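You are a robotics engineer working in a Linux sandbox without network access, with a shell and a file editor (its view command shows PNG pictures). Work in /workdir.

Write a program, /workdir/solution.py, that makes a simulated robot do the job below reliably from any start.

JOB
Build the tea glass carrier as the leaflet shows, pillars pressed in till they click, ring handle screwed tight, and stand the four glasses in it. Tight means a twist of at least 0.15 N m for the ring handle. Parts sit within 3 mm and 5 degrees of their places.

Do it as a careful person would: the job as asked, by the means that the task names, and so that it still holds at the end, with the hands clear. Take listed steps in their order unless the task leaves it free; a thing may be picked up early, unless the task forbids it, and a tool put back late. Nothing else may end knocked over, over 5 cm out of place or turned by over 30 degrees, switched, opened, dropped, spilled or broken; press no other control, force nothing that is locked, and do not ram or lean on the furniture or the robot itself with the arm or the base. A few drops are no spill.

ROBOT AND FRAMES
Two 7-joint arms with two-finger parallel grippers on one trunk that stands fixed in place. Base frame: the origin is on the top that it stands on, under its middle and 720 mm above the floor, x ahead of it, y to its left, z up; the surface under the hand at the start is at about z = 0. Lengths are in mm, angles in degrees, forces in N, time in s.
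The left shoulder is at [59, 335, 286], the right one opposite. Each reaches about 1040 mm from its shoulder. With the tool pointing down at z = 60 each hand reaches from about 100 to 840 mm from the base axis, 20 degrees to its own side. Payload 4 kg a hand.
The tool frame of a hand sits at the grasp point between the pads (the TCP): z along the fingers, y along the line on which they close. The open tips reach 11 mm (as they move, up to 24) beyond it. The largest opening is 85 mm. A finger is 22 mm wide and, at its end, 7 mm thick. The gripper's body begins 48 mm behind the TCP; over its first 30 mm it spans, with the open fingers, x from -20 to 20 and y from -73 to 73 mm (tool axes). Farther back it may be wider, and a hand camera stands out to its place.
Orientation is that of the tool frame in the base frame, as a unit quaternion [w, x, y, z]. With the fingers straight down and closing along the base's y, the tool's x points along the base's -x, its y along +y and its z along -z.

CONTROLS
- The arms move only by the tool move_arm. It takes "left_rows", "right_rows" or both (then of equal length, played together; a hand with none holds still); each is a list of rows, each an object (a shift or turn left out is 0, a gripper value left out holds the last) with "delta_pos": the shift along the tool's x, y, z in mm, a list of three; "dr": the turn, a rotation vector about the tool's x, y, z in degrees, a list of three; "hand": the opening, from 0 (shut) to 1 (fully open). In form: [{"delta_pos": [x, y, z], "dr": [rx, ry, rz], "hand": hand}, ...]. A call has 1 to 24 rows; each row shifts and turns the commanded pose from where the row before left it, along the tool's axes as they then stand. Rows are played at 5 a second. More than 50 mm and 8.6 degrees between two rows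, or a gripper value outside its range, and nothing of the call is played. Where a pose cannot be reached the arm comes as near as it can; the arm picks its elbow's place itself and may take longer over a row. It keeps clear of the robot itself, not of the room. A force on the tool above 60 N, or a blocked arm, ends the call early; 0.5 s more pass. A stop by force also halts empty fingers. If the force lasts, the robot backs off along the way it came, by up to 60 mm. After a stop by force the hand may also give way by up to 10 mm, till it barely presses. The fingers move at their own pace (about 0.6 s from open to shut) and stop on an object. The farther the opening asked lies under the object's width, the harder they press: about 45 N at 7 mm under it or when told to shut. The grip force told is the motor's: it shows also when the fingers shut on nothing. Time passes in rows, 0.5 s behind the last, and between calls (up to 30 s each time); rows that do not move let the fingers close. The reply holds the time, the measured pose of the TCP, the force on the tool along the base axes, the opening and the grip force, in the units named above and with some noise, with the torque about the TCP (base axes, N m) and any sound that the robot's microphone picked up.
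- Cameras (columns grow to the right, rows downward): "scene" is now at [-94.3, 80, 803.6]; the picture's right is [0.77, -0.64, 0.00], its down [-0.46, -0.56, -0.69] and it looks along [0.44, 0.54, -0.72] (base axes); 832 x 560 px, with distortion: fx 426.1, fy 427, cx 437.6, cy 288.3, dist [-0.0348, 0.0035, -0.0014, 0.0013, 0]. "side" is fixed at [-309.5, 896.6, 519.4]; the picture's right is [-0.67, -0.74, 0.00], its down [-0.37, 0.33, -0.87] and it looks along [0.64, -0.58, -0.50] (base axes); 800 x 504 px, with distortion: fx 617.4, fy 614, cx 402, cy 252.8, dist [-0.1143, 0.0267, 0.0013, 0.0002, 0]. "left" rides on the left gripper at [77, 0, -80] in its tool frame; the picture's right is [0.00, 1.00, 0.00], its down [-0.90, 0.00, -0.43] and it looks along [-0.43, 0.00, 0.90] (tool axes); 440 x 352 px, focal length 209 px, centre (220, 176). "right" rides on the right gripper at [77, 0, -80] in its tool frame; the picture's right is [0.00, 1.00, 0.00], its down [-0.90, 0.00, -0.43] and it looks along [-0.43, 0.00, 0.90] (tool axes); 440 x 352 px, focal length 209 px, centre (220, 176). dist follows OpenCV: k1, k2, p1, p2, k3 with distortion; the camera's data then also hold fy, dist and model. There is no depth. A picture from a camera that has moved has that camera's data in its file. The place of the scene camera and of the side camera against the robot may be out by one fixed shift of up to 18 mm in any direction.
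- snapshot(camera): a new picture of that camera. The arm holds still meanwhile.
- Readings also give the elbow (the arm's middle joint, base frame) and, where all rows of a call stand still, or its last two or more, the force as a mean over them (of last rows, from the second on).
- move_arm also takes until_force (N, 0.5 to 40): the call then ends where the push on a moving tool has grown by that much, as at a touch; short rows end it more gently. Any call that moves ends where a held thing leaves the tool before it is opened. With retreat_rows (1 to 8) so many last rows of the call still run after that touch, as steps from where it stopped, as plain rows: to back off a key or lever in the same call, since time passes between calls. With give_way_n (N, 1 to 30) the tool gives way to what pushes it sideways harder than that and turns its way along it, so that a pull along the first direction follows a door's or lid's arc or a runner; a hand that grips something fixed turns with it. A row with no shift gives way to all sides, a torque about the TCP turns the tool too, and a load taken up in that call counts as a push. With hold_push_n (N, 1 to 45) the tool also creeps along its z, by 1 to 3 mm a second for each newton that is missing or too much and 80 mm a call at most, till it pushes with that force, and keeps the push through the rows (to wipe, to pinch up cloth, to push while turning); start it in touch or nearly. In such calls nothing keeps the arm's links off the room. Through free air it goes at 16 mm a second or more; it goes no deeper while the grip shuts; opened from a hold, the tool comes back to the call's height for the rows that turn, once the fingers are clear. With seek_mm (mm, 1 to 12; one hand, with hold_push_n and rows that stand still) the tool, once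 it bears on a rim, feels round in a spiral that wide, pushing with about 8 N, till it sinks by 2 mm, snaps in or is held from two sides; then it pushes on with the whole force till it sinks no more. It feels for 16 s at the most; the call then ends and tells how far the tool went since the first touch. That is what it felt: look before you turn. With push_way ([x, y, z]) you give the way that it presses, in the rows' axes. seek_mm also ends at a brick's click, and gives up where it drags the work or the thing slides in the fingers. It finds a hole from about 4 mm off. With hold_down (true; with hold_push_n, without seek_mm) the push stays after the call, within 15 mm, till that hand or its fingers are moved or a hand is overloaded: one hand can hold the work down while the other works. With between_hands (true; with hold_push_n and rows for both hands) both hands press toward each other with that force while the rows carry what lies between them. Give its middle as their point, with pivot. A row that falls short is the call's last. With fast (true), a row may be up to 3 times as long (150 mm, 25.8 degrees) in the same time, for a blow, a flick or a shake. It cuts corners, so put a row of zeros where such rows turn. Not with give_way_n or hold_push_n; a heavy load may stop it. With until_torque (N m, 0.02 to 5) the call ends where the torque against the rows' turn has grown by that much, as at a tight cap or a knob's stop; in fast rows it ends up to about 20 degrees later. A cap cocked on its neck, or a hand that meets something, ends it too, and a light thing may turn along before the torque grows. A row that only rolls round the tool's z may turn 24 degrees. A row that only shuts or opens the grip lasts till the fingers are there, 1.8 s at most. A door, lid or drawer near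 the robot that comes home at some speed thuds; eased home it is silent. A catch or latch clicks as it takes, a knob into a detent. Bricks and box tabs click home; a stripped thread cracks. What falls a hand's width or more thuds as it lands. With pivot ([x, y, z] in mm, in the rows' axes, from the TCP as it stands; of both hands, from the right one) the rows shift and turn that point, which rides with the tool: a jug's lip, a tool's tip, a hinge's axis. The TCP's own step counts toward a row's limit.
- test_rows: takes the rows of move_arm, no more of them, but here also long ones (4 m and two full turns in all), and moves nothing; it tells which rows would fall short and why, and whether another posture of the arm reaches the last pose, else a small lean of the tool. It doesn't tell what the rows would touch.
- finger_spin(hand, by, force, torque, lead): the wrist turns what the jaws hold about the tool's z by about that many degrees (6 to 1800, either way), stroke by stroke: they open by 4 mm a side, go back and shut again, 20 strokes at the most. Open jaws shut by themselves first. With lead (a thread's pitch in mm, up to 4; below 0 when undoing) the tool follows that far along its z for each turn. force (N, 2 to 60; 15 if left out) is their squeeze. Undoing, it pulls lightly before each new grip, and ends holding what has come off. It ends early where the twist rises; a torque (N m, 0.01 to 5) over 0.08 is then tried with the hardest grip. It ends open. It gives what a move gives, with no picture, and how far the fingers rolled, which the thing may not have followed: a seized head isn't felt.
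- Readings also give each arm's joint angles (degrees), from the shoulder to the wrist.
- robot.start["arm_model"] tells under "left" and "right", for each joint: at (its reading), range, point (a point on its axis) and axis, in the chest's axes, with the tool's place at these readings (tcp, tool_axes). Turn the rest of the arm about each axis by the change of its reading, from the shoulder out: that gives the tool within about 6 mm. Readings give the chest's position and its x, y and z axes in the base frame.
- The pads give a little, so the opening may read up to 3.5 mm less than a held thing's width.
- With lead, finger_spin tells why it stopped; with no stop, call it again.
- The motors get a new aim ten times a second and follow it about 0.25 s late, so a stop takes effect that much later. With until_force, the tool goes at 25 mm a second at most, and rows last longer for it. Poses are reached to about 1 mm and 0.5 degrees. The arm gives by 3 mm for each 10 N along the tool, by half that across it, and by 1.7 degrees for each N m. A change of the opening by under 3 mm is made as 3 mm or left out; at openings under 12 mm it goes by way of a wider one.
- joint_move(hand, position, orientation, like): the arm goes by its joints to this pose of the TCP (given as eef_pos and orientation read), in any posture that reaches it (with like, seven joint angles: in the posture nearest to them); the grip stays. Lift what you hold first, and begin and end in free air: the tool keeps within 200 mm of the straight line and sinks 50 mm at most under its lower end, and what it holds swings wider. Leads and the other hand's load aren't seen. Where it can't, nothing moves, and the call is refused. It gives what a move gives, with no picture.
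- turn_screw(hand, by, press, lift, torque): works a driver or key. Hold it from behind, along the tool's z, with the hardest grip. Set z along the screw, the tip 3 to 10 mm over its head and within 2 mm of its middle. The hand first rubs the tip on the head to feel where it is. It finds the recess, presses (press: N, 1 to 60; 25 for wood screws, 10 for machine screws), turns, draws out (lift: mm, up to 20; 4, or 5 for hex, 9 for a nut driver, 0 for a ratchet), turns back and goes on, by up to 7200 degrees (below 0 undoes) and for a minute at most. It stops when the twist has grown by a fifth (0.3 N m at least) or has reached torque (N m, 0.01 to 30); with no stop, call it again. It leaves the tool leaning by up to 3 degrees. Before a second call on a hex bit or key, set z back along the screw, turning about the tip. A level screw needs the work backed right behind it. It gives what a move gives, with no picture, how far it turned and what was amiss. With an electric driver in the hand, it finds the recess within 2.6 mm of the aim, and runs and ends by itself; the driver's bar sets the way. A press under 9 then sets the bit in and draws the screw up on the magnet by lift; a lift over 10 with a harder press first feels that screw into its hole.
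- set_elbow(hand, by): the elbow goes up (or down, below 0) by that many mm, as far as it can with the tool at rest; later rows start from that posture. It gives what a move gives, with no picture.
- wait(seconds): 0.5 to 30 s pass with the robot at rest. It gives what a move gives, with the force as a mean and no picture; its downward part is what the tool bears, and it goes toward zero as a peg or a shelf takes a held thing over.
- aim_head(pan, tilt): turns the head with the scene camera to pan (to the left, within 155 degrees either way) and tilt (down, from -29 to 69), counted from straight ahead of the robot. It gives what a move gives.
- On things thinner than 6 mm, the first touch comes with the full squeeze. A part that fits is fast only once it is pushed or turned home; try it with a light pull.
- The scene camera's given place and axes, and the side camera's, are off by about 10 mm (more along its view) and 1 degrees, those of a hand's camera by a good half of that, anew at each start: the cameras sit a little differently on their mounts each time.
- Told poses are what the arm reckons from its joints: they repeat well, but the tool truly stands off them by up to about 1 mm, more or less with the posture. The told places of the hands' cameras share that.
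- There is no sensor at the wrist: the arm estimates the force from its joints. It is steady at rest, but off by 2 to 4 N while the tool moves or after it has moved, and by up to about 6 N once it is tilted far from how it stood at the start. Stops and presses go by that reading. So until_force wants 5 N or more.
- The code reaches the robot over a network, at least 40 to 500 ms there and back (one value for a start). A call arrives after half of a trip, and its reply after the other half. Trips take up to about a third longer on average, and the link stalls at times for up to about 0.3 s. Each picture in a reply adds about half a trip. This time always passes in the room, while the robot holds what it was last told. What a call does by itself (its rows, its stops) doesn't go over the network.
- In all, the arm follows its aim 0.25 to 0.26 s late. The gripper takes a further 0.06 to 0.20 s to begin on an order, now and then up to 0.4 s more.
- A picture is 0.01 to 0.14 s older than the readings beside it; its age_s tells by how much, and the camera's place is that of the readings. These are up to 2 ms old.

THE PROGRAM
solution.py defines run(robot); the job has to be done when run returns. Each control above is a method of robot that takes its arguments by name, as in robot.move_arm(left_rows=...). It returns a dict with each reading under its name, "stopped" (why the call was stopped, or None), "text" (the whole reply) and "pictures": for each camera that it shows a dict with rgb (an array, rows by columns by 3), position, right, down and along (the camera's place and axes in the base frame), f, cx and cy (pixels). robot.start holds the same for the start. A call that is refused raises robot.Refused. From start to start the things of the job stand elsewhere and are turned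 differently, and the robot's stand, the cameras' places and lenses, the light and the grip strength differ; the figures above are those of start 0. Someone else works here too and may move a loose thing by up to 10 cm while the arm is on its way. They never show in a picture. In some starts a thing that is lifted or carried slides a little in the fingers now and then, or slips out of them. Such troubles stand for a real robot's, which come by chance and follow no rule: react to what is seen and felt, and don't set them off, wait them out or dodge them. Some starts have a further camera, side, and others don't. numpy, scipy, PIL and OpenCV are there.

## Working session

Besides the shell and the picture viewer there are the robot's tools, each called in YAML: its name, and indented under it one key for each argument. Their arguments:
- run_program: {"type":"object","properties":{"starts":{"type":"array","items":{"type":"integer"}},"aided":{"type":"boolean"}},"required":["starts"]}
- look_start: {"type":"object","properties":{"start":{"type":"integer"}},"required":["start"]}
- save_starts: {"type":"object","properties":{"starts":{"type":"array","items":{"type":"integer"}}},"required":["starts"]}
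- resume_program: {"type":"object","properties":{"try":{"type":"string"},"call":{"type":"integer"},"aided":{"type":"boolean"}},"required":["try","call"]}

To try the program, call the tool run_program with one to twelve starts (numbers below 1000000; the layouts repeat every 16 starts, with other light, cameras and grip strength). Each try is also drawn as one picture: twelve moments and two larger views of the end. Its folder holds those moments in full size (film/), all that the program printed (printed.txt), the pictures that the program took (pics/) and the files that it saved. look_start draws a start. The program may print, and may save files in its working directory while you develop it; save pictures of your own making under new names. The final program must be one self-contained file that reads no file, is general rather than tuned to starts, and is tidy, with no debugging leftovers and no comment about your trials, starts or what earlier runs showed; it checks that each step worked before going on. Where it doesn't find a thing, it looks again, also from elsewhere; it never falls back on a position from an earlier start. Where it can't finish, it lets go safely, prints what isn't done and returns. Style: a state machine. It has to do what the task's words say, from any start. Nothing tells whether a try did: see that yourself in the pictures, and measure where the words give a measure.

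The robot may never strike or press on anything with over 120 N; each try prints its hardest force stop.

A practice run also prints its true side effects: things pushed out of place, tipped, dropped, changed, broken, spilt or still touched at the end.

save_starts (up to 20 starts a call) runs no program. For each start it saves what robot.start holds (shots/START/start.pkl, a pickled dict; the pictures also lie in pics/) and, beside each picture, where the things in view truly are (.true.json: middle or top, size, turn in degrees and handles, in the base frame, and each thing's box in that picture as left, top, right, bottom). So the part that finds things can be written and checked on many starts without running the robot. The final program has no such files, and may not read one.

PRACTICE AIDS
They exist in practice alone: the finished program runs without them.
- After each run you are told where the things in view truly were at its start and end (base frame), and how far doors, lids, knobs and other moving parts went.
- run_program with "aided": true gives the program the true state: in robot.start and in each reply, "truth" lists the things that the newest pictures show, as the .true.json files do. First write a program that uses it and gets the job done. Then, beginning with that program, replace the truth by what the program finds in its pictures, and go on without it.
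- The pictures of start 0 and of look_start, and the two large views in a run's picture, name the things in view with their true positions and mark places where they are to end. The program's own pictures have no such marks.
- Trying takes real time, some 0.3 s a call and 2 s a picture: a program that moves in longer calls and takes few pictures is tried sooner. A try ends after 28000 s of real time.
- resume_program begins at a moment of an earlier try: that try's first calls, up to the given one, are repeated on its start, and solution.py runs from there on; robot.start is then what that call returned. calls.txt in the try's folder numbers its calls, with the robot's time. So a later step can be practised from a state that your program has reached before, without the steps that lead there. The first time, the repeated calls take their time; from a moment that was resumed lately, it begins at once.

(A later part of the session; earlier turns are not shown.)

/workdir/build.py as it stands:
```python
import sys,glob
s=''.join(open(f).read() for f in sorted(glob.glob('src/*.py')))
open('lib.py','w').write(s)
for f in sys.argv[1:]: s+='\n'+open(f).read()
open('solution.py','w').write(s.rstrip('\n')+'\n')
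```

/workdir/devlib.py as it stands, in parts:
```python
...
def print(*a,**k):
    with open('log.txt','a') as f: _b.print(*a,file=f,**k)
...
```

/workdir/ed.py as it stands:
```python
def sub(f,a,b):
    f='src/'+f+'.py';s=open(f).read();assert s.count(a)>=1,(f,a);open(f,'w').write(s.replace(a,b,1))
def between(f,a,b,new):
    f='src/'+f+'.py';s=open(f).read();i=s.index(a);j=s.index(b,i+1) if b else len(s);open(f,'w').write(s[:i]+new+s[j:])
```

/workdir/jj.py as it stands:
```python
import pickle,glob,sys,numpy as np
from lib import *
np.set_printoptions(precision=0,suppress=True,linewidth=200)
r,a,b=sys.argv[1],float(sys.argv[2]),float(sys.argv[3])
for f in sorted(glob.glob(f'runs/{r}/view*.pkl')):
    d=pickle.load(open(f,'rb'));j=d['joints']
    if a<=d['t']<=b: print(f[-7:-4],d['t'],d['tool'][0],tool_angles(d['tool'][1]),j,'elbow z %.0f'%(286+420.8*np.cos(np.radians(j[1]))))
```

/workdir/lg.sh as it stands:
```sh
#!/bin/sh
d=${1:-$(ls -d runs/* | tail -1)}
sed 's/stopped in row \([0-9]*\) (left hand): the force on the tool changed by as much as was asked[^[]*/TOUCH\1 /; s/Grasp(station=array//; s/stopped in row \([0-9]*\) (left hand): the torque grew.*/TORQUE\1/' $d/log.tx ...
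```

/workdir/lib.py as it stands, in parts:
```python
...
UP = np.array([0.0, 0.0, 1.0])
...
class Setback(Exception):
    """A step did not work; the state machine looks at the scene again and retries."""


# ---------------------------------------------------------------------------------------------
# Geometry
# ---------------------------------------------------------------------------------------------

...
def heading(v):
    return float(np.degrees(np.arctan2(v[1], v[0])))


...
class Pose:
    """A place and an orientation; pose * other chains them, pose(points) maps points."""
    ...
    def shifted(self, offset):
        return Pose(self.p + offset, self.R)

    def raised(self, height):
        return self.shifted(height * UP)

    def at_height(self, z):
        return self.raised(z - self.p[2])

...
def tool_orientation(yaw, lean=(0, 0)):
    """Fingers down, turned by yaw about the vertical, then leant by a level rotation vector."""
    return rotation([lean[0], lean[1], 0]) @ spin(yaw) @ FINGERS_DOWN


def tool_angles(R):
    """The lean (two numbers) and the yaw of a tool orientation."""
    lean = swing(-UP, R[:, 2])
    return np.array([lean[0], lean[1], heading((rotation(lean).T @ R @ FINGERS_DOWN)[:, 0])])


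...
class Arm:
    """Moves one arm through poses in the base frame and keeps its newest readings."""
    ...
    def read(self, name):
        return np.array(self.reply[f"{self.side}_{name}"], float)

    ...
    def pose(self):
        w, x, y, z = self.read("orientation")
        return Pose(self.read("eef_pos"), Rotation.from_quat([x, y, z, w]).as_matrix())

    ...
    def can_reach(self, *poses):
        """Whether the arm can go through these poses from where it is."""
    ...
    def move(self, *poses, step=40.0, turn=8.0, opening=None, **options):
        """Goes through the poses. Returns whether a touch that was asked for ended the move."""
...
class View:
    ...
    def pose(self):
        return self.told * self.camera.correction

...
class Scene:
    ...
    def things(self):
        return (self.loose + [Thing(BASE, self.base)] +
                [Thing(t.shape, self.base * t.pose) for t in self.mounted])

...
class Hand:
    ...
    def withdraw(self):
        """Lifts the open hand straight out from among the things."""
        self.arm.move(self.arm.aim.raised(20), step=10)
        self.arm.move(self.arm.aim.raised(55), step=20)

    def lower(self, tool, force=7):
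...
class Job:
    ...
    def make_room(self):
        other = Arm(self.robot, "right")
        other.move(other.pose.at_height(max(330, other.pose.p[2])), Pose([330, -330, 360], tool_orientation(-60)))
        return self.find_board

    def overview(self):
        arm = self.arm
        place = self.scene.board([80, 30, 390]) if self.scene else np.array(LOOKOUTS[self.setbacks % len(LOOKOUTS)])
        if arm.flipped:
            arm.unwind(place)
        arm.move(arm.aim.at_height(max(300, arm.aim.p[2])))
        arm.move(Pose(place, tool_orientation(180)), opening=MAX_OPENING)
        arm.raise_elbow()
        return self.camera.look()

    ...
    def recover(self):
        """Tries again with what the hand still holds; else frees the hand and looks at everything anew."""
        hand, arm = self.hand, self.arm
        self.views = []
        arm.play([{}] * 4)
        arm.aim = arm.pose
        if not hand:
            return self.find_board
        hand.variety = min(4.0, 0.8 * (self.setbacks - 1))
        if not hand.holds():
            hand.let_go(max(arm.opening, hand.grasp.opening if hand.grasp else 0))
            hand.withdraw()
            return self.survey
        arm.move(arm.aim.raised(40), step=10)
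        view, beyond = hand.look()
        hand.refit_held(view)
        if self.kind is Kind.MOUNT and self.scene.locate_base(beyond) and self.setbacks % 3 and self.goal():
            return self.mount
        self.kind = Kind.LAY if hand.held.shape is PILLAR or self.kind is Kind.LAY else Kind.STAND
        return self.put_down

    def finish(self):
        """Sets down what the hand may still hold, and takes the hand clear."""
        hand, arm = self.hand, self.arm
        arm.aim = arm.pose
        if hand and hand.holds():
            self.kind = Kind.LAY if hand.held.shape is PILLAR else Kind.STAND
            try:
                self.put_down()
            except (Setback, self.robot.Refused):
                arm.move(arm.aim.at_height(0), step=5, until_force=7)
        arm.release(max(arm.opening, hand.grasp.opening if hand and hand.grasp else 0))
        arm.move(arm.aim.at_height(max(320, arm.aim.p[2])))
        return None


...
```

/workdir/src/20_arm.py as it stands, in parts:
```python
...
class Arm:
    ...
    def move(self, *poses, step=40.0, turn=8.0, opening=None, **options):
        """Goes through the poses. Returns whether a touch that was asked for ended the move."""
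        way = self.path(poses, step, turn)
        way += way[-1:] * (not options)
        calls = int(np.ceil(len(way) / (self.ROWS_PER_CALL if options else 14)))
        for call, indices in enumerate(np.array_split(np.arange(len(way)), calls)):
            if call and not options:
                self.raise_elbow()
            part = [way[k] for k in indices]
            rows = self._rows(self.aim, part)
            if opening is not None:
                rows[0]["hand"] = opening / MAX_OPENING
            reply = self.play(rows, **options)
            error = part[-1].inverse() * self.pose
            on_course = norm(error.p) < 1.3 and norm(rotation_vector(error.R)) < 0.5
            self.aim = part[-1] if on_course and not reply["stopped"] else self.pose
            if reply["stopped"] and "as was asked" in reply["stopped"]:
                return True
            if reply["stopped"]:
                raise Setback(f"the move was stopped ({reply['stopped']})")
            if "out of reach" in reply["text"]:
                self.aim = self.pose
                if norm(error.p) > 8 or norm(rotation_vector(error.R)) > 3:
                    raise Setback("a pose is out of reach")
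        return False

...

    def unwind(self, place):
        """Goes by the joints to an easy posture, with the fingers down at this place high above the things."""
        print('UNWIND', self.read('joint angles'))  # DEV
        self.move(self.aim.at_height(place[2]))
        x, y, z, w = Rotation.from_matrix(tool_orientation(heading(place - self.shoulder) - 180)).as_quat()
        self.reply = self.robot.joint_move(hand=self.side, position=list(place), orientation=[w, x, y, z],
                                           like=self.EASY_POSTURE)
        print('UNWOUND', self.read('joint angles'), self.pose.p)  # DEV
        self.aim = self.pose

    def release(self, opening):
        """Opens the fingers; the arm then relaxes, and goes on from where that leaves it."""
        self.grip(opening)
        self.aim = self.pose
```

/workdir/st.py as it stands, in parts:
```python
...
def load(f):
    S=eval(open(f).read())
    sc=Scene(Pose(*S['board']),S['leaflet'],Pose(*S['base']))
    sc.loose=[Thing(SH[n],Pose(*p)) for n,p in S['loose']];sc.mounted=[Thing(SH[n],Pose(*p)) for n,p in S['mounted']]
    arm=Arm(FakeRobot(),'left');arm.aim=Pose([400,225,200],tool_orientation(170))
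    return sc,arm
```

```bash
cd /workdir && ./lg.sh runs/018_start74 | tail -70; python3 jj.py 018_start74 0 5000 | tail -40
```

```text
held glass [ 5.84  0.   40.67] [ 0.03 -0.06  0.04 -0.    0.01  0.  ] 0.86 [-0.69 -0.2   0.88  0.01 -0.1  -0.  ] 0.87 n 52 52.4
      v84 true-est [ 1.1 -0.9  0.3] tilt 0/0.4 moved 0.1
base [433.49 222.85  77.21] 0.72 sup 1.00 n 87
lower [ 0.29  0.46 -0.52] [0.7 2.5 6.4] None []
== check 622.6
base [433.6  222.87  77.21] 0.74 sup 1.00 n 68
seated? glass 1 [-0.21  0.54 -1.  ] tilt 1.2 score 0.63
rim 0.80
MOUNT cost 1.342481786785331
== fetch 625.0
refit glass [481.81 349.52  51.5 ] d [ 2.19 -1.09 -0.  ] tilt 0.0 sup 0.98 n 57 score 0.73
      v86 true-est [ 1.2 -0.5  0.5] tilt 0/0.0
MOUNT cost 1.155450634804073
plan MOUNT ([ 0.,  0., 32.]), width=54, depth=12, yaw=225, lean=-10, bank=0)
refit glass [482.07 349.13  51.49] d [ 0.27 -0.39 -0.  ] tilt 0.0 sup 0.90 n 121 score 0.64
      v87 true-est [ 0.9 -0.1  0.5] tilt 0/0.0
refit glass [482.07 348.81  51.49] d [-0.01 -0.32 -0.01] tilt 0.0 sup 0.86 n 189 score 0.62
      v88 true-est [0.9 0.2 0.5] tilt 0/0.0
gripped 53.3 22.9 [2.1 0.2 0.6] [0.07 0.12 0.34]
== mount 641.4
goal (array([393.1 , 262.35,  71.66]), 76)
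held glass [ 5.4   0.   40.59] [ 0.04 -0.    0.08 -0.    0.12  0.  ] 0.90 [-1.48  0.11  3.16  0.02  1.47 -0.  ] 0.92 n 53 53.3
      v89 true-est [-1.2  0.6  0.5] tilt 0/0.2 moved 0.2
base [434.06 222.42  77.21] 0.68 sup 1.00 n 47
held glass [ 5.45 -0.   40.67] [ 0.02 -0.04  0.04 -0.02  0.08  0.  ] 0.79 [-1.27  0.03  3.11 -0.02  1.43  0.  ] 0.85 n 54 53.3
      v90 true-est [-0.7  0.8  0.1] tilt 0/0.3 moved 0.1
base [434.01 222.36  77.21] 0.69 sup 1.00 n 92
lower [-0.57  0.44 -0.41] [ 0.5 -0.3  1.6] TOUCH14 []
== check 659.8
base [433.78 222.8   77.21] 0.83 sup 1.00 n 61
seated? glass 1 [ 0.29 -0.53 -1.29] tilt 1.0 score 0.65
rim 0.80
== fetch 662.2
elbow 145 541.9 [-0.31 -0.21  0.1 ] [  28.    51.7   91.4  136.6  -33.    64.3 -150.1]
refit glass [123.81 425.54  23.06] d [ 0.49 -0.01  0.66] tilt 84.6 sup 0.80 n 254 score 0.50
      v94 true-est [ 1.2  0.5 -0.1] tilt 85/84.6
STAND cost 100.0
LAY cost 6.160065375325236
plan LAY ([0., 0., 0.]), width=48, depth=14, yaw=0, lean=10, bank=28)
refit glass [123.94 425.57  23.15] d [0.13 0.03 0.09] tilt 84.8 sup 0.78 n 333 score 0.51
      v95 true-est [ 1.1  0.4 -0.1] tilt 85/84.8
refit glass [124.08 425.45  22.98] d [ 0.13 -0.12 -0.17] tilt 84.7 sup 0.80 n 402 score 0.57
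      v96 true-est [0.9 0.6 0. ] tilt 85/84.7
gripped 47.7 25.8 [1.9 0.  1.4] [ 0.03  0.47 -0.18]
== put_down 700.2
goal (array([366.62,  71.74,  32.61]), -150)
UNWIND [ 80.4 -37.3 156.3 142.   12.2  33.3  80.8]
Setback: it found no way there; nothing moved.
== recover 703.0
Setback: a pose is out of reach.
== recover 705.3
Setback: a pose is out of reach.
== recover 707.4
Setback: a pose is out of reach.
== recover 709.5
Setback: a pose is out of reach.
== recover 711.7
Setback: a pose is out of reach.
== recover 713.8
Setback: a pose is out of reach.
== recover 715.9
Setback: a pose is out of reach.
== recover 718.0
Setback: a pose is out of reach.
== recover 720.1
Setback: a pose is out of reach.
== finish 722.2
goal None
UNWIND [ 91.6   7.6 175.   99.   -5.3 117.5  98.6]
Not done: 1 x glass.
057 334.2 [415.  57.  65.] [ 10.  39. 167.] [ 39.  64.  21.  62. -24.  98.  -4.] elbow z 472
058 351.6 [381.  46.  69.] [  41.  -49. -141.] [ 100.   65.   37.  101.   29.   54. -136.] elbow z 463
059 361.3 [374.  20. 142.] [  13.   -8. -120.] [  71.   34.   25.   98.    0.   56. -109.] elbow z 636
060 365.9 [395.  58. 139.] [  0.  -0. 129.] [ 31.  29. -11. 104.   7.  48.   6.] elbow z 655
061 367.6 [395.  59.  95.] [  0.  -0. 129.] [ 32.  33. -10. 106.   9.  41.   5.] elbow z 639
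062 380.7 [430. 225. 209.] [ -0.  -0. -75.] [  34.   17.   23.  107.   -8.   58. -112.] elbow z 688
063 382.3 [430. 225. 173.] [ -0.   0. -75.] [  33.   20.   23.  110.  -10.   51. -110.] elbow z 681
064 383.4 [431. 225. 176.] [  2.   0. -75.] [  35.   21.   23.  109.   -8.   53. -112.] elbow z 680
065 404.7 [430. 224. 174.] [   0.    0. -105.] [ 51.  24.  48. 111. -22.  54. -68.] elbow z 670
066 423.5 [430. 224. 174.] [  -0.    0. -107.] [ 51.  24.  49. 111. -23.  55. -65.] elbow z 669
067 440.1 [431. 224. 173.] [   0.   -0. -106.] [ 52.  24.  48. 111. -22.  54. -66.] elbow z 669
068 456.6 [431. 224. 172.] [  -0.    0. -107.] [ 51.  25.  49. 111. -23.  55. -65.] elbow z 668
069 475.6 [432. 224. 172.] [  -0.   -0. -106.] [ 50.  24.  47. 111. -22.  54. -66.] elbow z 669
070 493.8 [432. 224. 171.] [  -0.    0. -107.] [ 50.  25.  48. 110. -22.  54. -65.] elbow z 668
071 512.4 [433. 223. 171.] [  -0.    0. -106.] [ 50.  24.  46. 111. -22.  54. -66.] elbow z 669
072 531.0 [433. 223. 171.] [  -0.   -0. -106.] [ 50.  25.  47. 111. -22.  54. -66.] elbow z 668
073 545.9 [398. 202. 270.] [   8.  -13. -150.] [ 65.   4.  36. 112.  12.  57. -66.] elbow z 706
074 550.1 [281. 328. 148.] [  25.   -3. -150.] [ 61.  12.  34. 139.  25.  43. -78.] elbow z 697
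075 555.4 [302. 381. 164.] [ -10.    3. -105.] [ 22.  11.  52. 130. -20.  52. -32.] elbow z 699
076 557.0 [303. 380. 122.] [ -10.    3. -105.] [ 16.  18.  48. 134. -29.  45. -22.] elbow z 685
077 572.8 [475. 265. 179.] [  -7.    7. -134.] [ 30.  31.  40.  98. -27.  68. -26.] elbow z 648
078 573.8 [474. 264. 169.] [  -7.    7. -134.] [ 30.  31.  39.  99. -28.  67. -26.] elbow z 645
079 587.6 [461. 256. 192.] [   0.    0. -150.] [ 38.  23.  38. 104. -17.  58. -23.] elbow z 672
080 591.7 [366. 347. 155.] [   8.  -13. -150.] [ 45.   7.  44. 137.   7.  25. -37.] elbow z 703
081 595.6 [406. 368. 164.] [  -5.    9. -150.] [ 15.  25.  34. 109. -18.  62.  -3.] elbow z 669
082 597.3 [406. 367. 121.] [  -5.    9. -150.] [ 14.  29.  32. 113. -21.  54.   0.] elbow z 654
083 609.9 [476. 183. 182.] [  5.   9. 151.] [31. 32. 17. 89. -8. 70. 17.] elbow z 643
084 611.0 [476. 183. 170.] [  5.   9. 151.] [31. 33. 17. 90. -8. 68. 17.] elbow z 640
085 625.0 [461. 191. 192.] [  0.   0. 150.] [ 32.  23.  17. 101.  -8.  57.  19.] elbow z 674
086 629.5 [466. 351. 162.] [  0.   0. 180.] [ 17.  24.  27. 107. -14.  52.  17.] elbow z 670
087 634.0 [484. 351. 164.] [  -7.    7. -135.] [ 16.  33.  36.  96. -25.  68. -16.] elbow z 640
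088 635.6 [484. 351. 122.] [  -7.    7. -135.] [ 15.  36.  34.  99. -28.  62. -14.] elbow z 625
089 647.6 [391. 264. 180.] [ -8.  -5. -59.] [  45.   13.   50.  124.  -26.   46. -100.] elbow z 697
090 648.7 [393. 263. 169.] [ -9.  -5. -59.] [ 44.  14.  48. 125. -29.  44. -96.] elbow z 694
091 662.2 [400. 250. 192.] [  0.  -0. -60.] [  52.   17.   50.  115.  -16.   54. -114.] elbow z 688
092 665.0 [175. 408. 119.] [  3.  25. -60.] [ 28.  24.  55. 140.  -7.  47. -86.] elbow z 672
093 670.8 [112. 480. 118.] [-23. -10.  60.] [ -39.   34.   72.  138.  -35.   65. -100.] elbow z 634
094 675.4 [176. 443. 118.] [-3. 25. 60.] [  28.   52.   91.  137.  -33.   64. -150.] elbow z 547
095 687.8 [124. 429. 124.] [-30.  -1. 164.] [ 78. -21. 155. 139.   2.  51.  91.] elbow z 679
096 689.5 [124. 429.  81.] [-30.  -1. 164.] [ 78. -31. 154. 141.   8.  40.  84.] elbow z 648
```

```bash
cd /workdir && tail -40 runs/018_start74/calls.txt | cut -c1-260; python3 -c "
import pickle
s=pickle.load(open('shots/0/start.pkl','rb'))
import pprint;pprint.pprint(s['arm_model']['left'])"
```

```text
546 684.9 s move_arm
547 687.8 s move_arm
548 687.9 s snapshot
549 689.5 s move_arm
550 689.5 s snapshot
551 690.5 s move_arm
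552 691.5 s move_arm
553 692.4 s move_arm
554 694.8 s move_arm
555 695.8 s move_arm
556 696.7 s move_arm
557 697.7 s move_arm
558 698.8 s move_arm
559 700.2 s move_arm
560 703.0 s move_arm
561 704.4 s move_arm
562 705.3 s move_arm
563 706.6 s move_arm
564 707.4 s move_arm
565 708.8 s move_arm
566 709.5 s move_arm
567 710.9 s move_arm
568 711.7 s move_arm
569 713.0 s move_arm
570 713.8 s move_arm
571 715.1 s move_arm
572 715.9 s move_arm
573 717.2 s move_arm
574 718.0 s move_arm
575 719.3 s move_arm
576 720.1 s move_arm
577 721.4 s move_arm
578 722.2 s move_arm
579 723.2 s move_arm
580 728.1 s move_arm
581 732.8 s move_arm
582 737.4 s move_arm
583 740.8 s move_arm
584 742.0 s move_arm
585 744.3 s move_arm
{'at': [-12.17, 4.66, 23.54, 95.07, -1.87, 80.68, -143.99],
 'axis': [[0.0, 0.0, -1.0],
          [-0.2107, 0.9775, 0.0],
          [0.0794, 0.0171, 0.9967],
          [-0.5823, 0.8123, 0.0325],
          [0.7989, 0.5792, -0.1624],
          [-0.5869, 0.8096, 0.0002],
          [-0.0005, -0.0001, -1.0]],
 'point': [[60.0, 330.0, -128.3],
           [58.9, 335.3, 0.0],
           [74.2, 345.1, 209.7],
           [94.7, 343.5, 419.2],
           [264.9, 459.1, 385.1],
           [349.6, 520.3, 367.9],
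           [349.6, 520.1, 200.5]],
 'range': [[-175.0, 175.0],
           [-126.0, 126.0],
           [-175.0, 175.0],
           [2.0, 145.0],
           [-175.0, 175.0],
           [-117.0, 117.0],
           [-175.0, 175.0]],
 'slides': [False, False, False, False, False, False, False],
 'tcp': [349.6, 520.1, 58.4],
 'tool_axes': [[-1.0, 0.0012, 0.0005],
               [0.0012, 1.0, -0.0001],
               [-0.0005, -0.0001, -1.0]]}
```

```bash
cd /workdir && cat > t_x.py <<'EOF'
_S=eval(open('/workdir/runs/018_start74/state10.txt').read())
EOF
python3 - <<'EOF'
txt=open('/workdir/runs/018_start74/state10.txt').read()
open('/workdir/t_x.py','w').write('_S='+txt+'''
def run(robot):
    robot.start.setdefault('arm_model',_S['model'])
    arm=Arm(robot,'left');board=Pose(*_S['board']);place=board([20,0,400])
    def show(n): print(n,arm.pose.p,tool_angles(arm.pose.R),arm.read('joint angles'),arm.read('elbow'),arm.reply['text'][:300].split('\\n')[0])
    show('start')
    def jm(p,like):
        x,y,z,w=Rotation.from_matrix(p.R).as_quat()
        try:
            arm.reply=robot.joint_move(hand='left',position=list(p.p),orientation=[w,x,y,z],like=like);arm.aim=arm.pose;show('jm');return True
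        except robot.Refused as e: print('refused',e)
    for z in (150,200,250,300):
        try: arm.move(arm.aim.at_height(z))
        except Setback as e: print(e)
        show(z)
    up=Pose(place,tool_orientation(tool_angles(arm.aim.R)[2]))
    print('can',arm.can_reach(up))
    try: arm.move(up)
    except Setback as e: print(e)
    show('up')
    jm(Pose(place,tool_orientation(heading(place-arm.shoulder)-180)),arm.EASY_POSTURE)
''')
EOF
python3 build.py devlib.py t_x.py
```

```text
(no output)
```

resume_program:
  try: "018_start74"
  call: 559

```text
start 74: the program ran to its end; ended at 708 s after 7 calls; force stops 0; side effects: carrier glass is still touched; picture: runs/019_start74/film.png
truly, at the start (base frame, mm): teal hole plate middle [249.0, 225.0, 22.0], turned -90.0 degrees; red sleeve middle [500.0, 86.0, 34.0], turned -162.0 degrees; tea glass middle [125.0, 426.0, 23.0], turned 79.0 degrees; tea glass middle [299.0, 380.0, 52.0], turned -90.0 degrees; tea glass middle [403.0, 367.0, 52.0], turned -70.0 degrees; tea glass middle [480.0, 350.0, 52.0], turned 83.0 degrees; brass pillar middle [217.0, 107.0, 41.0], turned -90.0 degrees; brass pillar middle [217.0, 52.0, 41.0], turned -90.0 degrees; brass pillar middle [272.0, 107.0, 41.0], turned -90.0 degrees; brass pillar middle [272.0, 52.0, 41.0], turned -90.0 degrees; ring handle middle [401.0, 61.0, 18.0], turned 77.0 degrees; mug middle [383.0, 575.0, 124.0], turned -128.0 degrees; mug middle [314.0, 582.0, 124.0], turned -114.0 degrees; tea cup middle [473.0, 581.0, 116.0], turned -97.0 degrees; tea cup middle [547.0, 573.0, 116.0], turned -92.0 degrees; serving tray middle [450.0, 650.0, 100.0], turned -90.0 degrees
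truly, at the end (base frame, mm): teal hole plate middle [433.0, 223.0, 74.0], turned -89.0 degrees; red sleeve middle [433.0, 223.0, 102.0], turned -146.0 degrees; tea glass middle [360.0, 225.0, 393.0], turned 80.0 degrees; tea glass middle [474.0, 263.0, 72.0], turned -119.0 degrees; tea glass middle [475.0, 183.0, 72.0], turned -130.0 degrees; tea glass middle [392.0, 263.0, 72.0], turned 158.0 degrees; brass pillar middle [497.0, 224.0, 49.0], turned -59.0 degrees; brass pillar middle [369.0, 222.0, 49.0], turned -89.0 degrees; brass pillar middle [433.0, 159.0, 49.0], turned -74.0 degrees; brass pillar middle [432.0, 287.0, 49.0], turned -179.0 degrees; ring handle middle [433.0, 223.0, 157.0], turned -133.0 degrees; tea bag middle [382.0, -325.0, 4.0], turned 24.0 degrees; saucer middle [275.0, -270.0, 9.0], turned -90.0 degrees; milk jug middle [480.0, -200.0, 50.0], turned 60.0 degrees; tea bag middle [460.0, -325.0, 4.0], turned -70.0 degrees; carrier base middle [433.0, 223.0, 73.0], turned -89.0 degrees
```

```bash
cd /workdir && cat runs/019_start74/log.txt
```

```text
start [124.  430.   51.5] [-29.97  -0.74 163.69] [ 80.4 -37.3 156.3 142.   12.2  33.3  80.8] [ 34.8 582.2 622.2] t: 700.2
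150 [123.6 429.9 149.5] [-30.01  -1.05 163.57] [ 70.1 -17.1 146.3 137.1   1.2  57.5  90.6] [ 34.8 448.9 689. ] t: 701.5
200 [123.2 429.8 200. ] [-30.02  -1.09 163.69] [ 64.6  -7.9 143.2 132.4  -2.6  70.4  95.5] [ 51.9 385.8 702.9] t: 702.7
250 [122.9 430.  250.2] [-29.91  -1.07 163.57] [ 60.3  -0.1 142.5 126.7  -4.9  82.8 100.4] [ 76.1 336.  707.1] t: 703.8
300 [123.2 429.7 299.6] [-30.01  -1.05 163.57] [ 62.9   5.  148.  120.   -5.7  94.1 103.5] [ 92.9 301.9 705. ] t: 705.0
can True
up [360.8 224.2 409.8] [ -0.03  -0.23 163.56] [ 86.9  33.7 118.7  88.7 -30.6 106.4  43.2] [ 88.2  93.  633. ] t: 707.7
refused it found no way there; nothing moved
```

```bash
cd /workdir && grep -a -A1 "UNWIND" runs/01[5-8]*/log.txt | cut -c1-150 | head -80
```

```text
runs/018_start64/log.txt:UNWIND [ 70.3 -14.7 127.2 129.  -33.6  48.1  81.9]
runs/018_start64/log.txt-UNWOUND [12.1 -0.6 29.9 88.4  0.2 92.2  1.3] [361.5 424.9 409.2]
--
runs/018_start64/log.txt:UNWIND [106.9 -47.1 128.8  81.7   4.5  84.7  84.8]
runs/018_start64/log.txt-UNWOUND [ 1.1 -0.2 18.9 88.1  0.  92.2  1.1] [361.5 425.1 408.9]
--
runs/018_start64/log.txt:UNWIND [-129.6   40.     6.8  121.5  -38.8   62.1  168.5]
runs/018_start64/log.txt-UNWOUND [-41.8   0.9 -24.5  87.    0.5  92.    0.6] [361.5 424.7 408.9]
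--
runs/018_start64/log.txt:UNWIND [-126.9   39.6   -8.6  135.7  -52.    33.   167. ]
runs/018_start64/log.txt-UNWOUND [-22.7   0.3  -4.9  87.6   0.   92.1   1.2] [360.9 425.  408.5]
--
runs/018_start65/log.txt:UNWIND [131.6 -18.9  99.5  82.8  18.5  94.1 -30.6]
runs/018_start65/log.txt-UNWOUND [39.5  0.2 20.7 87.6 -0.1 92.1  1.2] [362.3 224.5 409.1]
--
runs/018_start72/log.txt:UNWIND [135.7 -39.6 119.7  90.8  23.7  92.8  99.3]
runs/018_start72/log.txt-UNWOUND [39.5  0.2 20.8 87.6 -0.1 92.1  1.4] [362.2 224.6 409.1]
--
runs/018_start72/log.txt:UNWIND [131.5 -44.5 136.3  71.1   8.2  88.6  68.9]
runs/018_start72/log.txt-UNWOUND [22.6  0.8  3.9 87.  -0.2 92.3  1.3] [362.9 225.3 408.9]
--
runs/018_start73/log.txt:UNWIND [127.5 -41.7 111.1  95.3  14.4  72.9  43.1]
runs/018_start73/log.txt-UNWOUND [23.2  0.6  4.4 87.2  0.  92.2  1.4] [361.6 225.5 408.9]
--
runs/018_start74/log.txt:UNWIND [ 80.4 -37.3 156.3 142.   12.2  33.3  80.8]
runs/018_start74/log.txt-Setback: it found no way there; nothing moved.
--
runs/018_start74/log.txt:UNWIND [ 91.6   7.6 175.   99.   -5.3 117.5  98.6]
runs/018_start74/log.txt-Not done: 1 x glass.
```

```bash
cd /workdir && grep -a -B3 "UNWIND" runs/018*/log.txt | cut -c1-130 | head -50; python3 - <<'EOF'
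txt=open('/workdir/runs/018_start74/state10.txt').read()
open('/workdir/t_x.py','w').write('_S='+txt+'''
def run(robot):
    robot.start.setdefault('arm_model',_S['model'])
    arm=Arm(robot,'left');board=Pose(*_S['board']);place=board([20,0,400])
    def show(n): print(n,arm.pose.p,tool_angles(arm.pose.R),arm.read('joint angles'),arm.read('elbow'),arm.reply['text'][:300].split('\\n')[0])
    show('start')
    def jm(p,like):
        x,y,z,w=Rotation.from_matrix(p.R).as_quat()
        try:
            arm.reply=robot.joint_move(hand='left',position=list(p.p),orientation=[w,x,y,z],**({'like':like} if like else {}));arm.aim=arm.pose;show('jm');return True
        except robot.Refused as e: print('refused',p.p,like,e)
    arm.move(arm.aim.at_height(300));show(300)
    easy=Pose(place,tool_orientation(heading(place-arm.shoulder)-180))
    for by in (200,):
        try: arm.reply=robot.set_elbow(hand='left',by=by);show('elbow')
        except robot.Refused as e: print(e)
    jm(easy,arm.EASY_POSTURE) or jm(easy,[20,0,0,90,0,90,0]) or jm(easy,[40,0,20,90,0,90,0]) or jm(easy,[90,0,70,90,0,90,0]) or jm(easy.shifted([100,0,0]),[20,15,0,70,0,90,0]) or jm(easy.shifted([0,200,0]),[0,0,0,90,0,90,0]) or jm(easy,None)
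    jm(easy,arm.EASY_POSTURE)
''')
EOF
python3 build.py devlib.py t_x.py
```

```text
runs/018_start64/log.txt-elbow 140 688.9 [0.89 0.26 0.11] [107.2 -17.7 108.8  80.6  16.7  93.3   3.6]
runs/018_start64/log.txt-board [341.52 425.48   9.  ] -0.35020833898344916 0.975
runs/018_start64/log.txt-base [427.52 424.65  77.06] -0.92 sup 1.00 n 160
runs/018_start64/log.txt:UNWIND [ 70.3 -14.7 127.2 129.  -33.6  48.1  81.9]
--
runs/018_start64/log.txt-seated? plate 4 [-0.08 -0.03  0.96] tilt 0.2 score 0.77
runs/018_start64/log.txt-seated? sleeve 4 [ 0.03 -0.42  0.96] tilt 0.4 score 0.67
runs/018_start64/log.txt-seated? ring handle 5 [-0.61 -0.12  2.75] tilt 1.4 score 0.00
runs/018_start64/log.txt:UNWIND [106.9 -47.1 128.8  81.7   4.5  84.7  84.8]
--
runs/018_start64/log.txt-      v187 true-est [ 0.   0.6 -0.4] tilt 85/84.4
runs/018_start64/log.txt-STAND cost 1.0249876619375995
runs/018_start64/log.txt-plan STAND Grasp(station=array([ 0.,  0., 14.]), width=50, depth=14, yaw=0, lean=35, bank=0)
runs/018_start64/log.txt:UNWIND [-129.6   40.     6.8  121.5  -38.8   62.1  168.5]
--
runs/018_start64/log.txt-gripped 49.9 25.2 [2.1 0.6 1.4] [ 0.26 -0.03 -0.04]
runs/018_start64/log.txt-== put_down 1689.1
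runs/018_start64/log.txt-goal (array([211.17, 602.03,  51.53]), 180)
runs/018_start64/log.txt:UNWIND [-126.9   39.6   -8.6  135.7  -52.    33.   167. ]
--
runs/018_start65/log.txt-== survey 616.2
runs/018_start65/log.txt-board [342.42 224.35   9.  ] -0.43632073437914315 0.975
runs/018_start65/log.txt-base [431.47 221.44  77.13] -0.43 sup 0.99 n 154
runs/018_start65/log.txt:UNWIND [131.6 -18.9  99.5  82.8  18.5  94.1 -30.6]
--
runs/018_start72/log.txt-seated? sleeve 4 [-0.19  0.1   0.74] tilt 0.3 score 0.68
runs/018_start72/log.txt-seated? ring handle 5 [-0.01 -1.3   0.52] tilt 0.4 score 0.00
runs/018_start72/log.txt-elbow 86 682.0 [ 0.4  0.8 -0.2] [ 43.5 -20.2 123.3 124.7  -5.4  72.8 110.2]
runs/018_start72/log.txt:UNWIND [135.7 -39.6 119.7  90.8  23.7  92.8  99.3]
--
runs/018_start72/log.txt-   glass [209.83 406.26  51.51] 0 0.51
runs/018_start72/log.txt-== choose 598.8
runs/018_start72/log.txt-== fetch 598.8
runs/018_start72/log.txt:UNWIND [131.5 -44.5 136.3  71.1   8.2  88.6  68.9]
--
runs/018_start73/log.txt-== survey 647.5
runs/018_start73/log.txt-board [341.26 225.14   9.  ] 0.3790934483347826 0.9583333333333334
runs/018_start73/log.txt-base [427.16 226.53  77.15] 0.58 sup 1.00 n 160
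runs/018_start73/log.txt:UNWIND [127.5 -41.7 111.1  95.3  14.4  72.9  43.1]
--
runs/018_start74/log.txt-gripped 47.7 25.8 [1.9 0.  1.4] [ 0.03  0.47 -0.18]
runs/018_start74/log.txt-== put_down 700.2
runs/018_start74/log.txt-goal (array([366.62,  71.74,  32.61]), -150)
runs/018_start74/log.txt:UNWIND [ 80.4 -37.3 156.3 142.   12.2  33.3  80.8]
--
runs/018_start74/log.txt-Setback: a pose is out of reach.
runs/018_start74/log.txt-== finish 722.2
runs/018_start74/log.txt-goal None
runs/018_start74/log.txt:UNWIND [ 91.6   7.6 175.   99.   -5.3 117.5  98.6]
```

resume_program:
  try: "018_start74"
  call: 559

```text
start 74: the program ran to its end; ended at 714 s after 10 calls; force stops 0; side effects: carrier glass is still touched; picture: runs/020_start74/film.png
truly, at the start (base frame, mm): teal hole plate middle [249.0, 225.0, 22.0], turned -90.0 degrees; red sleeve middle [500.0, 86.0, 34.0], turned -162.0 degrees; tea glass middle [125.0, 426.0, 23.0], turned 79.0 degrees; tea glass middle [299.0, 380.0, 52.0], turned -90.0 degrees; tea glass middle [403.0, 367.0, 52.0], turned -70.0 degrees; tea glass middle [480.0, 350.0, 52.0], turned 83.0 degrees; brass pillar middle [217.0, 107.0, 41.0], turned -90.0 degrees; brass pillar middle [217.0, 52.0, 41.0], turned -90.0 degrees; brass pillar middle [272.0, 107.0, 41.0], turned -90.0 degrees; brass pillar middle [272.0, 52.0, 41.0], turned -90.0 degrees; ring handle middle [401.0, 61.0, 18.0], turned 77.0 degrees; mug middle [383.0, 575.0, 124.0], turned -128.0 degrees; mug middle [314.0, 582.0, 124.0], turned -114.0 degrees; tea cup middle [473.0, 581.0, 116.0], turned -97.0 degrees; tea cup middle [547.0, 573.0, 116.0], turned -92.0 degrees; serving tray middle [450.0, 650.0, 100.0], turned -90.0 degrees
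truly, at the end (base frame, mm): teal hole plate middle [433.0, 223.0, 74.0], turned -89.0 degrees; red sleeve middle [433.0, 223.0, 102.0], turned -146.0 degrees; tea glass middle [361.0, 225.0, 393.0], turned 77.0 degrees; tea glass middle [474.0, 263.0, 72.0], turned -119.0 degrees; tea glass middle [475.0, 183.0, 72.0], turned -130.0 degrees; tea glass middle [392.0, 263.0, 72.0], turned 158.0 degrees; brass pillar middle [369.0, 222.0, 49.0], turned -89.0 degrees; brass pillar middle [432.0, 287.0, 49.0], turned -179.0 degrees; ring handle middle [433.0, 223.0, 157.0], turned -133.0 degrees; tea bag middle [382.0, -325.0, 4.0], turned 24.0 degrees; saucer middle [275.0, -270.0, 9.0], turned -90.0 degrees; milk jug middle [480.0, -200.0, 50.0], turned 60.0 degrees; tea bag middle [460.0, -325.0, 4.0], turned -70.0 degrees; carrier base middle [433.0, 223.0, 73.0], turned -89.0 degrees; pale parts board middle [345.0, 224.0, 11.0], turned -90.0 degrees; saucer middle [275.0, -105.0, 9.0], turned -90.0 degrees
```

```bash
cd /workdir && cat runs/020_start74/log.txt
```

```text
start [124.  430.   51.5] [-29.97  -0.74 163.69] [ 80.4 -37.3 156.3 142.   12.2  33.3  80.8] [ 34.8 582.2 622.2] t: 700.2
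300 [123.2 429.2 299.9] [-29.99  -0.86 163.69] [ 60.2   5.2 145.3 120.   -5.8  94.2 103.4] [ 95.9 302.  704.8] t: 702.3
elbow [123.1 429.4 299.9] [-29.99  -0.86 163.69] [ 60.2   5.3 145.3 120.   -5.8  94.2 103.4] [ 96.  301.9 703.9] t: 703.1
refused [362.36 224.45 409.  ] [0, 10, 0, 90, 0, 80, 0] it found no way there; nothing moved
refused [362.36 224.45 409.  ] [20, 0, 0, 90, 0, 90, 0] it found no way there; nothing moved
refused [362.36 224.45 409.  ] [40, 0, 20, 90, 0, 90, 0] it found no way there; nothing moved
refused [362.36 224.45 409.  ] [90, 0, 70, 90, 0, 90, 0] it found no way there; nothing moved
refused [462.36 224.45 409.  ] [20, 15, 0, 70, 0, 90, 0] it found no way there; nothing moved
refused [362.36 424.45 409.  ] [0, 0, 0, 90, 0, 90, 0] it found no way there; nothing moved
jm [362.7 224.2 409. ] [ -0.25  -0.07 159.96] [ 93.4  25.1 112.   88.6 -23.8 100.4  36. ] [ 62.9 146.  664. ] t: 707.6
jm [362.4 224.3 408.6] [  0.    -0.   159.85] [69.8 -0.6 51.  88.3  0.4 92.1  1.4] [ 66.9 331.9 707. ] t: 714.1
```

```bash
cd /workdir && cat ed.py && python3 - <<'EOF'
from ed import *
sub('10_core','''    """A step did not work; the state machine looks at the scene again and retries."""
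''','''    """A step did not work; the state machine looks at the scene again and retries."""


class OutOfReach(Setback):
    """The arm came only part of the way."""
''')
sub('20_arm','''raise Setback("a pose is out of reach")''','''raise OutOfReach("a pose is out of reach")''')
between('20_arm','    def unwind(self, place):','    def release(self, opening):','''    def rise(self, height, step=30.0):
        """Goes straight up to this height, or as far as the arm can."""
        with suppress(OutOfReach):
            if height > self.aim.p[2] + 1:
                self.move(self.aim.at_height(height), step=step)

    def unwind(self, place):
        """Goes by the joints toward an easy posture, with the fingers down at this place high above the things."""
        print('UNWIND', self.read('joint angles'))  # DEV
        self.rise(330)
        if self.aim.p[2] < 280:
            self.move(Pose(self.aim.p + 60 * UP, tool_orientation(tool_angles(self.aim.R)[2])))
            self.rise(330)
        x, y, z, w = Rotation.from_matrix(tool_orientation(heading(place - self.shoulder) - 180)).as_quat()
        for posture in ({"like": self.EASY_POSTURE}, {}, {"like": self.EASY_POSTURE}):
            with suppress(self.robot.Refused):
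                self.reply = self.robot.joint_move(hand=self.side, position=list(place), orientation=[w, x, y, z], **posture)
                if posture:
                    break
        print('UNWOUND', self.read('joint angles'), self.pose.p)  # DEV
        self.aim = self.pose

''')
sub('60_hand','''        self.arm.move(self.arm.aim.raised(20), step=10)
        self.arm.move(self.arm.aim.raised(55), step=20)
''','''        self.arm.rise(self.arm.aim.p[2] + 20, step=10)
        self.arm.rise(self.arm.aim.p[2] + 55, step=20)
''')
sub('70_job','''        arm.move(arm.aim.at_height(max(300, arm.aim.p[2])))
        arm.move(Pose(place''','''        arm.rise(300, step=40)
        arm.move(Pose(place''')
sub('70_job','''        arm.move(arm.aim.raised(40), step=10)
''','''        arm.rise(min(arm.aim.p[2] + 40, 280), step=10)
''')
sub('70_job','''        arm.move(arm.aim.at_height(max(320, arm.aim.p[2])))
''','''        arm.rise(320)
''')
sub('70_job','''        other.move(other.pose.at_height(max(330, other.pose.p[2])), Pose([330, -330, 360], tool_orientation(-60)))
''','''        other.rise(330)
        other.move(Pose([330, -330, 360], tool_orientation(-60)))
''')
EOF
grep -n "def rise" -B3 -A26 src/20_arm.py; ./lg.sh runs/018_start73 | grep -a -n -E "ring|Setback|cost|plan" | sed -n '20,80p'; ls runs/018_start73/state*
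```

```text
def sub(f,a,b):
    f='src/'+f+'.py';s=open(f).read();assert s.count(a)>=1,(f,a);open(f,'w').write(s.replace(a,b,1))
def between(f,a,b,new):
    f='src/'+f+'.py';s=open(f).read();i=s.index(a);j=s.index(b,i+1) if b else len(s);open(f,'w').write(s[:i]+new+s[j:])
165-            print('elbow', round(sunk), self.read('elbow')[2], self.pose.p - self.aim.p, self.read('joint angles'))  # DEV
166-            self.aim = self.pose
167-
168:    def rise(self, height, step=30.0):
169-        """Goes straight up to this height, or as far as the arm can."""
170-        with suppress(OutOfReach):
171-            if height > self.aim.p[2] + 1:
172-                self.move(self.aim.at_height(height), step=step)
173-
174-    def unwind(self, place):
175-        """Goes by the joints toward an easy posture, with the fingers down at this place high above the things."""
176-        print('UNWIND', self.read('joint angles'))  # DEV
177-        self.rise(330)
178-        if self.aim.p[2] < 280:
179-            self.move(Pose(self.aim.p + 60 * UP, tool_orientation(tool_angles(self.aim.R)[2])))
180-            self.rise(330)
181-        x, y, z, w = Rotation.from_matrix(tool_orientation(heading(place - self.shoulder) - 180)).as_quat()
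182-        for posture in ({"like": self.EASY_POSTURE}, {}, {"like": self.EASY_POSTURE}):
183-            with suppress(self.robot.Refused):
184-                self.reply = self.robot.joint_move(hand=self.side, position=list(place), orientation=[w, x, y, z], **posture)
185-                if posture:
186-                    break
187-        print('UNWOUND', self.read('joint angles'), self.pose.p)  # DEV
188-        self.aim = self.pose
189-
190-    def release(self, opening):
191-        """Opens the fingers; the arm then relaxes, and goes on from where that leaves it."""
192-        self.grip(opening)
193-        self.aim = self.pose
194-
167:STAND cost 100.0
168:Setback: the hand finds no way to the ring handle.
176:seated? ring handle 5 [-0.08 -0.54  0.69] tilt 0.0 score 0.00
177:   ring handle [511.97   7.47   8.3 ] 100 0.5
183:refit ring handle [510.42   8.28   9.81] d [-1.55  0.8   1.51] tilt 97.0 sup 0.82 n 223 score 0.64
185:STAND cost 100.0
186:LAY cost 100.0
187:STAND cost 100.0
188:Setback: the hand finds no way to the ring handle.
196:seated? ring handle 5 [-0.42 -0.69 -2.66] tilt 0.3 score 0.00
197:   ring handle [511.21   8.97  10.76] 102 0.52
204:refit ring handle [510.6    7.92  11.04] d [-0.62 -1.05  0.28] tilt 98.4 sup 0.79 n 222 score 0.56
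206:STAND cost 100.0
207:LAY cost 8.777587682748411
208:plan LAY ([ -0.,  -0., -26.]), width=26, depth=10, yaw=180, lean=30, bank=21)
209:refit ring handle [510.52   7.93  10.98] d [-0.08  0.01 -0.06] tilt 97.7 sup 0.77 n 301 score 0.61
211:refit ring handle [510.59   7.81  10.95] d [ 0.07 -0.12 -0.03] tilt 97.2 sup 0.75 n 380 score 0.65
213:Setback: the fingers met something on their way to the ring handle.
221:seated? ring handle 5 [ 0.92 -0.97  1.65] tilt 0.7 score 0.00
222:   ring handle [510.77   9.16  11.24] 100 0.49
229:refit ring handle [510.39   8.1   10.12] d [-0.38 -1.06 -1.12] tilt 98.5 sup 0.81 n 224 score 0.63
231:STAND cost 100.0
232:LAY cost 100.0
233:STAND cost 100.0
234:Setback: the hand finds no way to the ring handle.
244:seated? ring handle 5 [ 1.26 -0.09 -0.42] tilt 0.4 score 0.00
245:   ring handle [510.95   8.84  10.64] 101 0.53
251:refit ring handle [510.65   7.88  10.59] d [-0.3  -0.97 -0.05] tilt 99.1 sup 0.83 n 227 score 0.60
253:STAND cost 100.0
254:LAY cost 8.047371652716489
255:plan LAY ([ -0.,  -0., -26.]), width=26, depth=10, yaw=180, lean=20, bank=14)
256:refit ring handle [510.65   7.77  10.45] d [ 0.   -0.1  -0.14] tilt 97.7 sup 0.79 n 307 score 0.62
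258:refit ring handle [510.7    7.68  10.1 ] d [ 0.05 -0.09 -0.35] tilt 97.7 sup 0.78 n 386 score 0.68
263:held ring handle [22.74 -0.   28.05] [ 0.38  0.18  0.06 -0.02  0.03  0.01] 0.93 [ 0.46  0.24  0.06 -0.02  0.31  0.02] 0.95 n 58 25.2
267:refit ring handle [348.24  48.49  19.44] d [0.08 0.31 1.31] tilt 100.4 sup 0.93 n 226 score 0.74
269:STAND cost 100.0
270:LAY cost 1.5211783394915954
271:plan LAY ([ -0.,  -0., -26.]), width=26, depth=10, yaw=0, lean=0, bank=7)
272:refit ring handle [348.28  48.56  19.28] d [ 0.03  0.07 -0.17] tilt 100.1 sup 0.94 n 297 score 0.74
274:refit ring handle [348.36  48.68  18.96] d [ 0.08  0.12 -0.31] tilt 99.6 sup 0.94 n 364 score 0.75
279:held ring handle [-25.86  -0.    19.3 ] [ 0.04 -0.07 -0.    0.01 -0.04 -0.02] 0.88 [ 0.37 -0.14 -0.31  0.02 -0.07 -0.04] 0.91 n 32 25.6
283:refit ring handle [393.18  61.86  19.21] d [-0.83  1.57  1.08] tilt 104.4 sup 0.90 n 230 score 0.56
285:STAND cost 4.352041163789997
286:plan STAND ([0. , 0. , 6.5]), width=45, depth=8, yaw=180, lean=-40, bank=0)
287:refit ring handle [393.33  61.72  18.73] d [ 0.16 -0.14 -0.48] tilt 103.1 sup 0.86 n 302 score 0.76
289:refit ring handle [393.39  61.71  18.58] d [ 0.06 -0.01 -0.15] tilt 103.1 sup 0.87 n 370 score 0.77
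294:held ring handle [ 1.93  0.   21.37] [ 0.4  -0.18  0.11  0.   -0.08  0.02] 0.50 [ 0.69 -0.67  0.38  0.06  0.19  0.05] 0.88 n 60 43.2
298:refit ring handle [393.64  58.58  38.98] d [-1.1  -0.22 -0.  ] tilt 0.0 sup 0.90 n 39 score 0.65
300:MOUNT cost 3.3535749668199673
301:plan MOUNT ([ -0.,  -0., -22.]), width=26, depth=5.5, yaw=90, lean=0, bank=0)
302:refit ring handle [393.95  58.47  38.98] d [ 0.31 -0.11 -0.  ] tilt 0.0 sup 0.95 n 85 score 0.75
304:refit ring handle [394.34  58.16  38.98] d [ 0.38 -0.31 -0.  ] tilt 0.0 sup 0.97 n 125 score 0.75
309:held ring handle [-0.15 -0.   -3.48] [ 0.06 -0.13  0.02 -0.07  0.03  0.01] 0.19 [ 1.05 -0.57  0.76 -0.14  0.05 -0.06] 0.87 n 31 25.6
312:held ring handle [ 0.9  -0.57 -2.72] [-0.1   0.06 -0.04  0.03 -0.05 -0.01] 0.87 [ 0.17  0.08 -0.92  0.03  0.07 -0.04] 0.83 n 30 25.6
349:seated? ring handle 1 [ 0.64 -0.86 -1.11] tilt 0.9 score 0.50
350:MOUNT cost 1.3434850817873054
354:MOUNT cost 1.1458990084769378
355:plan MOUNT ([ 0.,  0., 32.]), width=54, depth=12, yaw=60, lean=10, bank=0)
374:MOUNT cost 1.0862550490373177
378:MOUNT cost 0.9748792086548715
379:plan MOUNT ([ 0.,  0., 32.]), width=54, depth=12, yaw=105, lean=-10, bank=0)
runs/018_start73/state00.txt
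runs/018_start73/state01.txt
runs/018_start73/state02.txt
runs/018_start73/state03.txt
runs/018_start73/state04.txt
runs/018_start73/state05.txt
runs/018_start73/state06.txt
runs/018_start73/state06_1.txt
runs/018_start73/state06_2.txt
runs/018_start73/state06_3.txt
runs/018_start73/state06_4.txt
runs/018_start73/state07.txt
runs/018_start73/state08.txt
runs/018_start73/state09.txt
runs/018_start73/state10.txt
runs/018_start73/state11.txt
```

```bash
cd /workdir && cat vw.py; python3 - <<'EOF'
import pickle,glob,numpy as np,cv2
from lib import *
fs=sorted(glob.glob('runs/018_start73/view*.pkl'))
ims=[]
for f in fs:
    d=pickle.load(open(f,'rb'))
    p=d['tool'][0]
    if np.hypot(p[0]-511,p[1]-8)<110 and p[2]<200:
        print(f,d['t'],p,[ (t['centre'],t.get('tilt'),t.get('yaw')) for t in d['truth'] if t['name']=='ring handle'])
        ims.append(cv2.resize(np.asarray(d['pic']['rgb'])[...,::-1],None,fx=1.5,fy=1.5))
ims=ims[:3]+ims[-3:]
cv2.imwrite('v/r73.png',np.vstack([np.hstack(ims[:3]),np.hstack(ims[3:6])]))
EOF
```

```text
import pickle,glob,sys,time,numpy as np
import lib
from lib import *
np.set_printoptions(precision=2,suppress=True,linewidth=200)
def view(f):
    d=pickle.load(open(f,'rb'))
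    class C: correction=Pose(*d['corr']);slack=3;gain=d['gain']
    v=View(C,d['pic'],Pose(*d['tool']),d['opening']);v.d=d;v.truth=d['truth'] or [];return v
runs/018_start73/view053.pkl 358.8 [510.5  51.9 114.2] [([511.0, 8.0, 10.0], 99, -45.0)]
runs/018_start73/view054.pkl 361.6 [508.   84.2  93.1] [([511.0, 8.0, 10.0], 99, -45.0)]
runs/018_start73/view055.pkl 366.2 [500.   64.1 107.3] [([511.0, 8.0, 10.0], 99, -45.0)]
runs/018_start73/view071.pkl 439.9 [505.3  -3.9 117.4] [([511.0, 8.0, 10.0], 99, -45.0)]
runs/018_start73/view072.pkl 444.2 [457.4  -3.3 104.6] [([511.0, 8.0, 10.0], 99, -45.0)]
runs/018_start73/view073.pkl 448.0 [499.7  14.5 118.3] [([511.0, 8.0, 10.0], 99, -45.0)]
runs/018_start73/view089.pkl 524.9 [495.7   8.3 121.3] [([511.0, 8.0, 10.0], 99, -45.0)]
runs/018_start73/view090.pkl 527.9 [436.3  11.7  93.6] [([511.0, 8.0, 10.0], 99, -45.0)]
runs/018_start73/view091.pkl 538.2 [529.1  61.  107.2] [([511.0, 8.0, 10.0], 99, -45.0)]
runs/018_start73/view092.pkl 541.1 [530.5  28.4  97.6] [([511.0, 8.0, 10.0], 99, -45.0)]
runs/018_start73/view093.pkl 543.3 [531.4  28.4  53.6] [([511.0, 8.0, 10.0], 99, -45.0)]
runs/018_start73/view109.pkl 631.3 [490.1  45.8 113.3] [([511.0, 8.0, 10.0], 99, -45.0)]
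runs/018_start73/view110.pkl 637.7 [480.2  35.  114.5] [([511.0, 8.0, 10.0], 99, -45.0)]
runs/018_start73/view111.pkl 641.3 [498.4   1.7 120.9] [([511.0, 8.0, 10.0], 99, -45.0)]
runs/018_start73/view127.pkl 733.5 [522.7  63.1 107.1] [([511.0, 8.0, 10.0], 99, -45.0)]
runs/018_start73/view128.pkl 736.8 [457.9  -2.3 106.4] [([511.0, 8.0, 10.0], 99, -45.0)]
runs/018_start73/view129.pkl 742.6 [529.1  62.6 106. ] [([511.0, 8.0, 10.0], 99, -45.0)]
runs/018_start73/view130.pkl 747.0 [532.3  26.5  97.2] [([511.0, 8.0, 10.0], 99, -45.0)]
runs/018_start73/view131.pkl 749.1 [533.6  27.5  53.5] [([511.0, 8.0, 10.0], 99, -45.0)]
```

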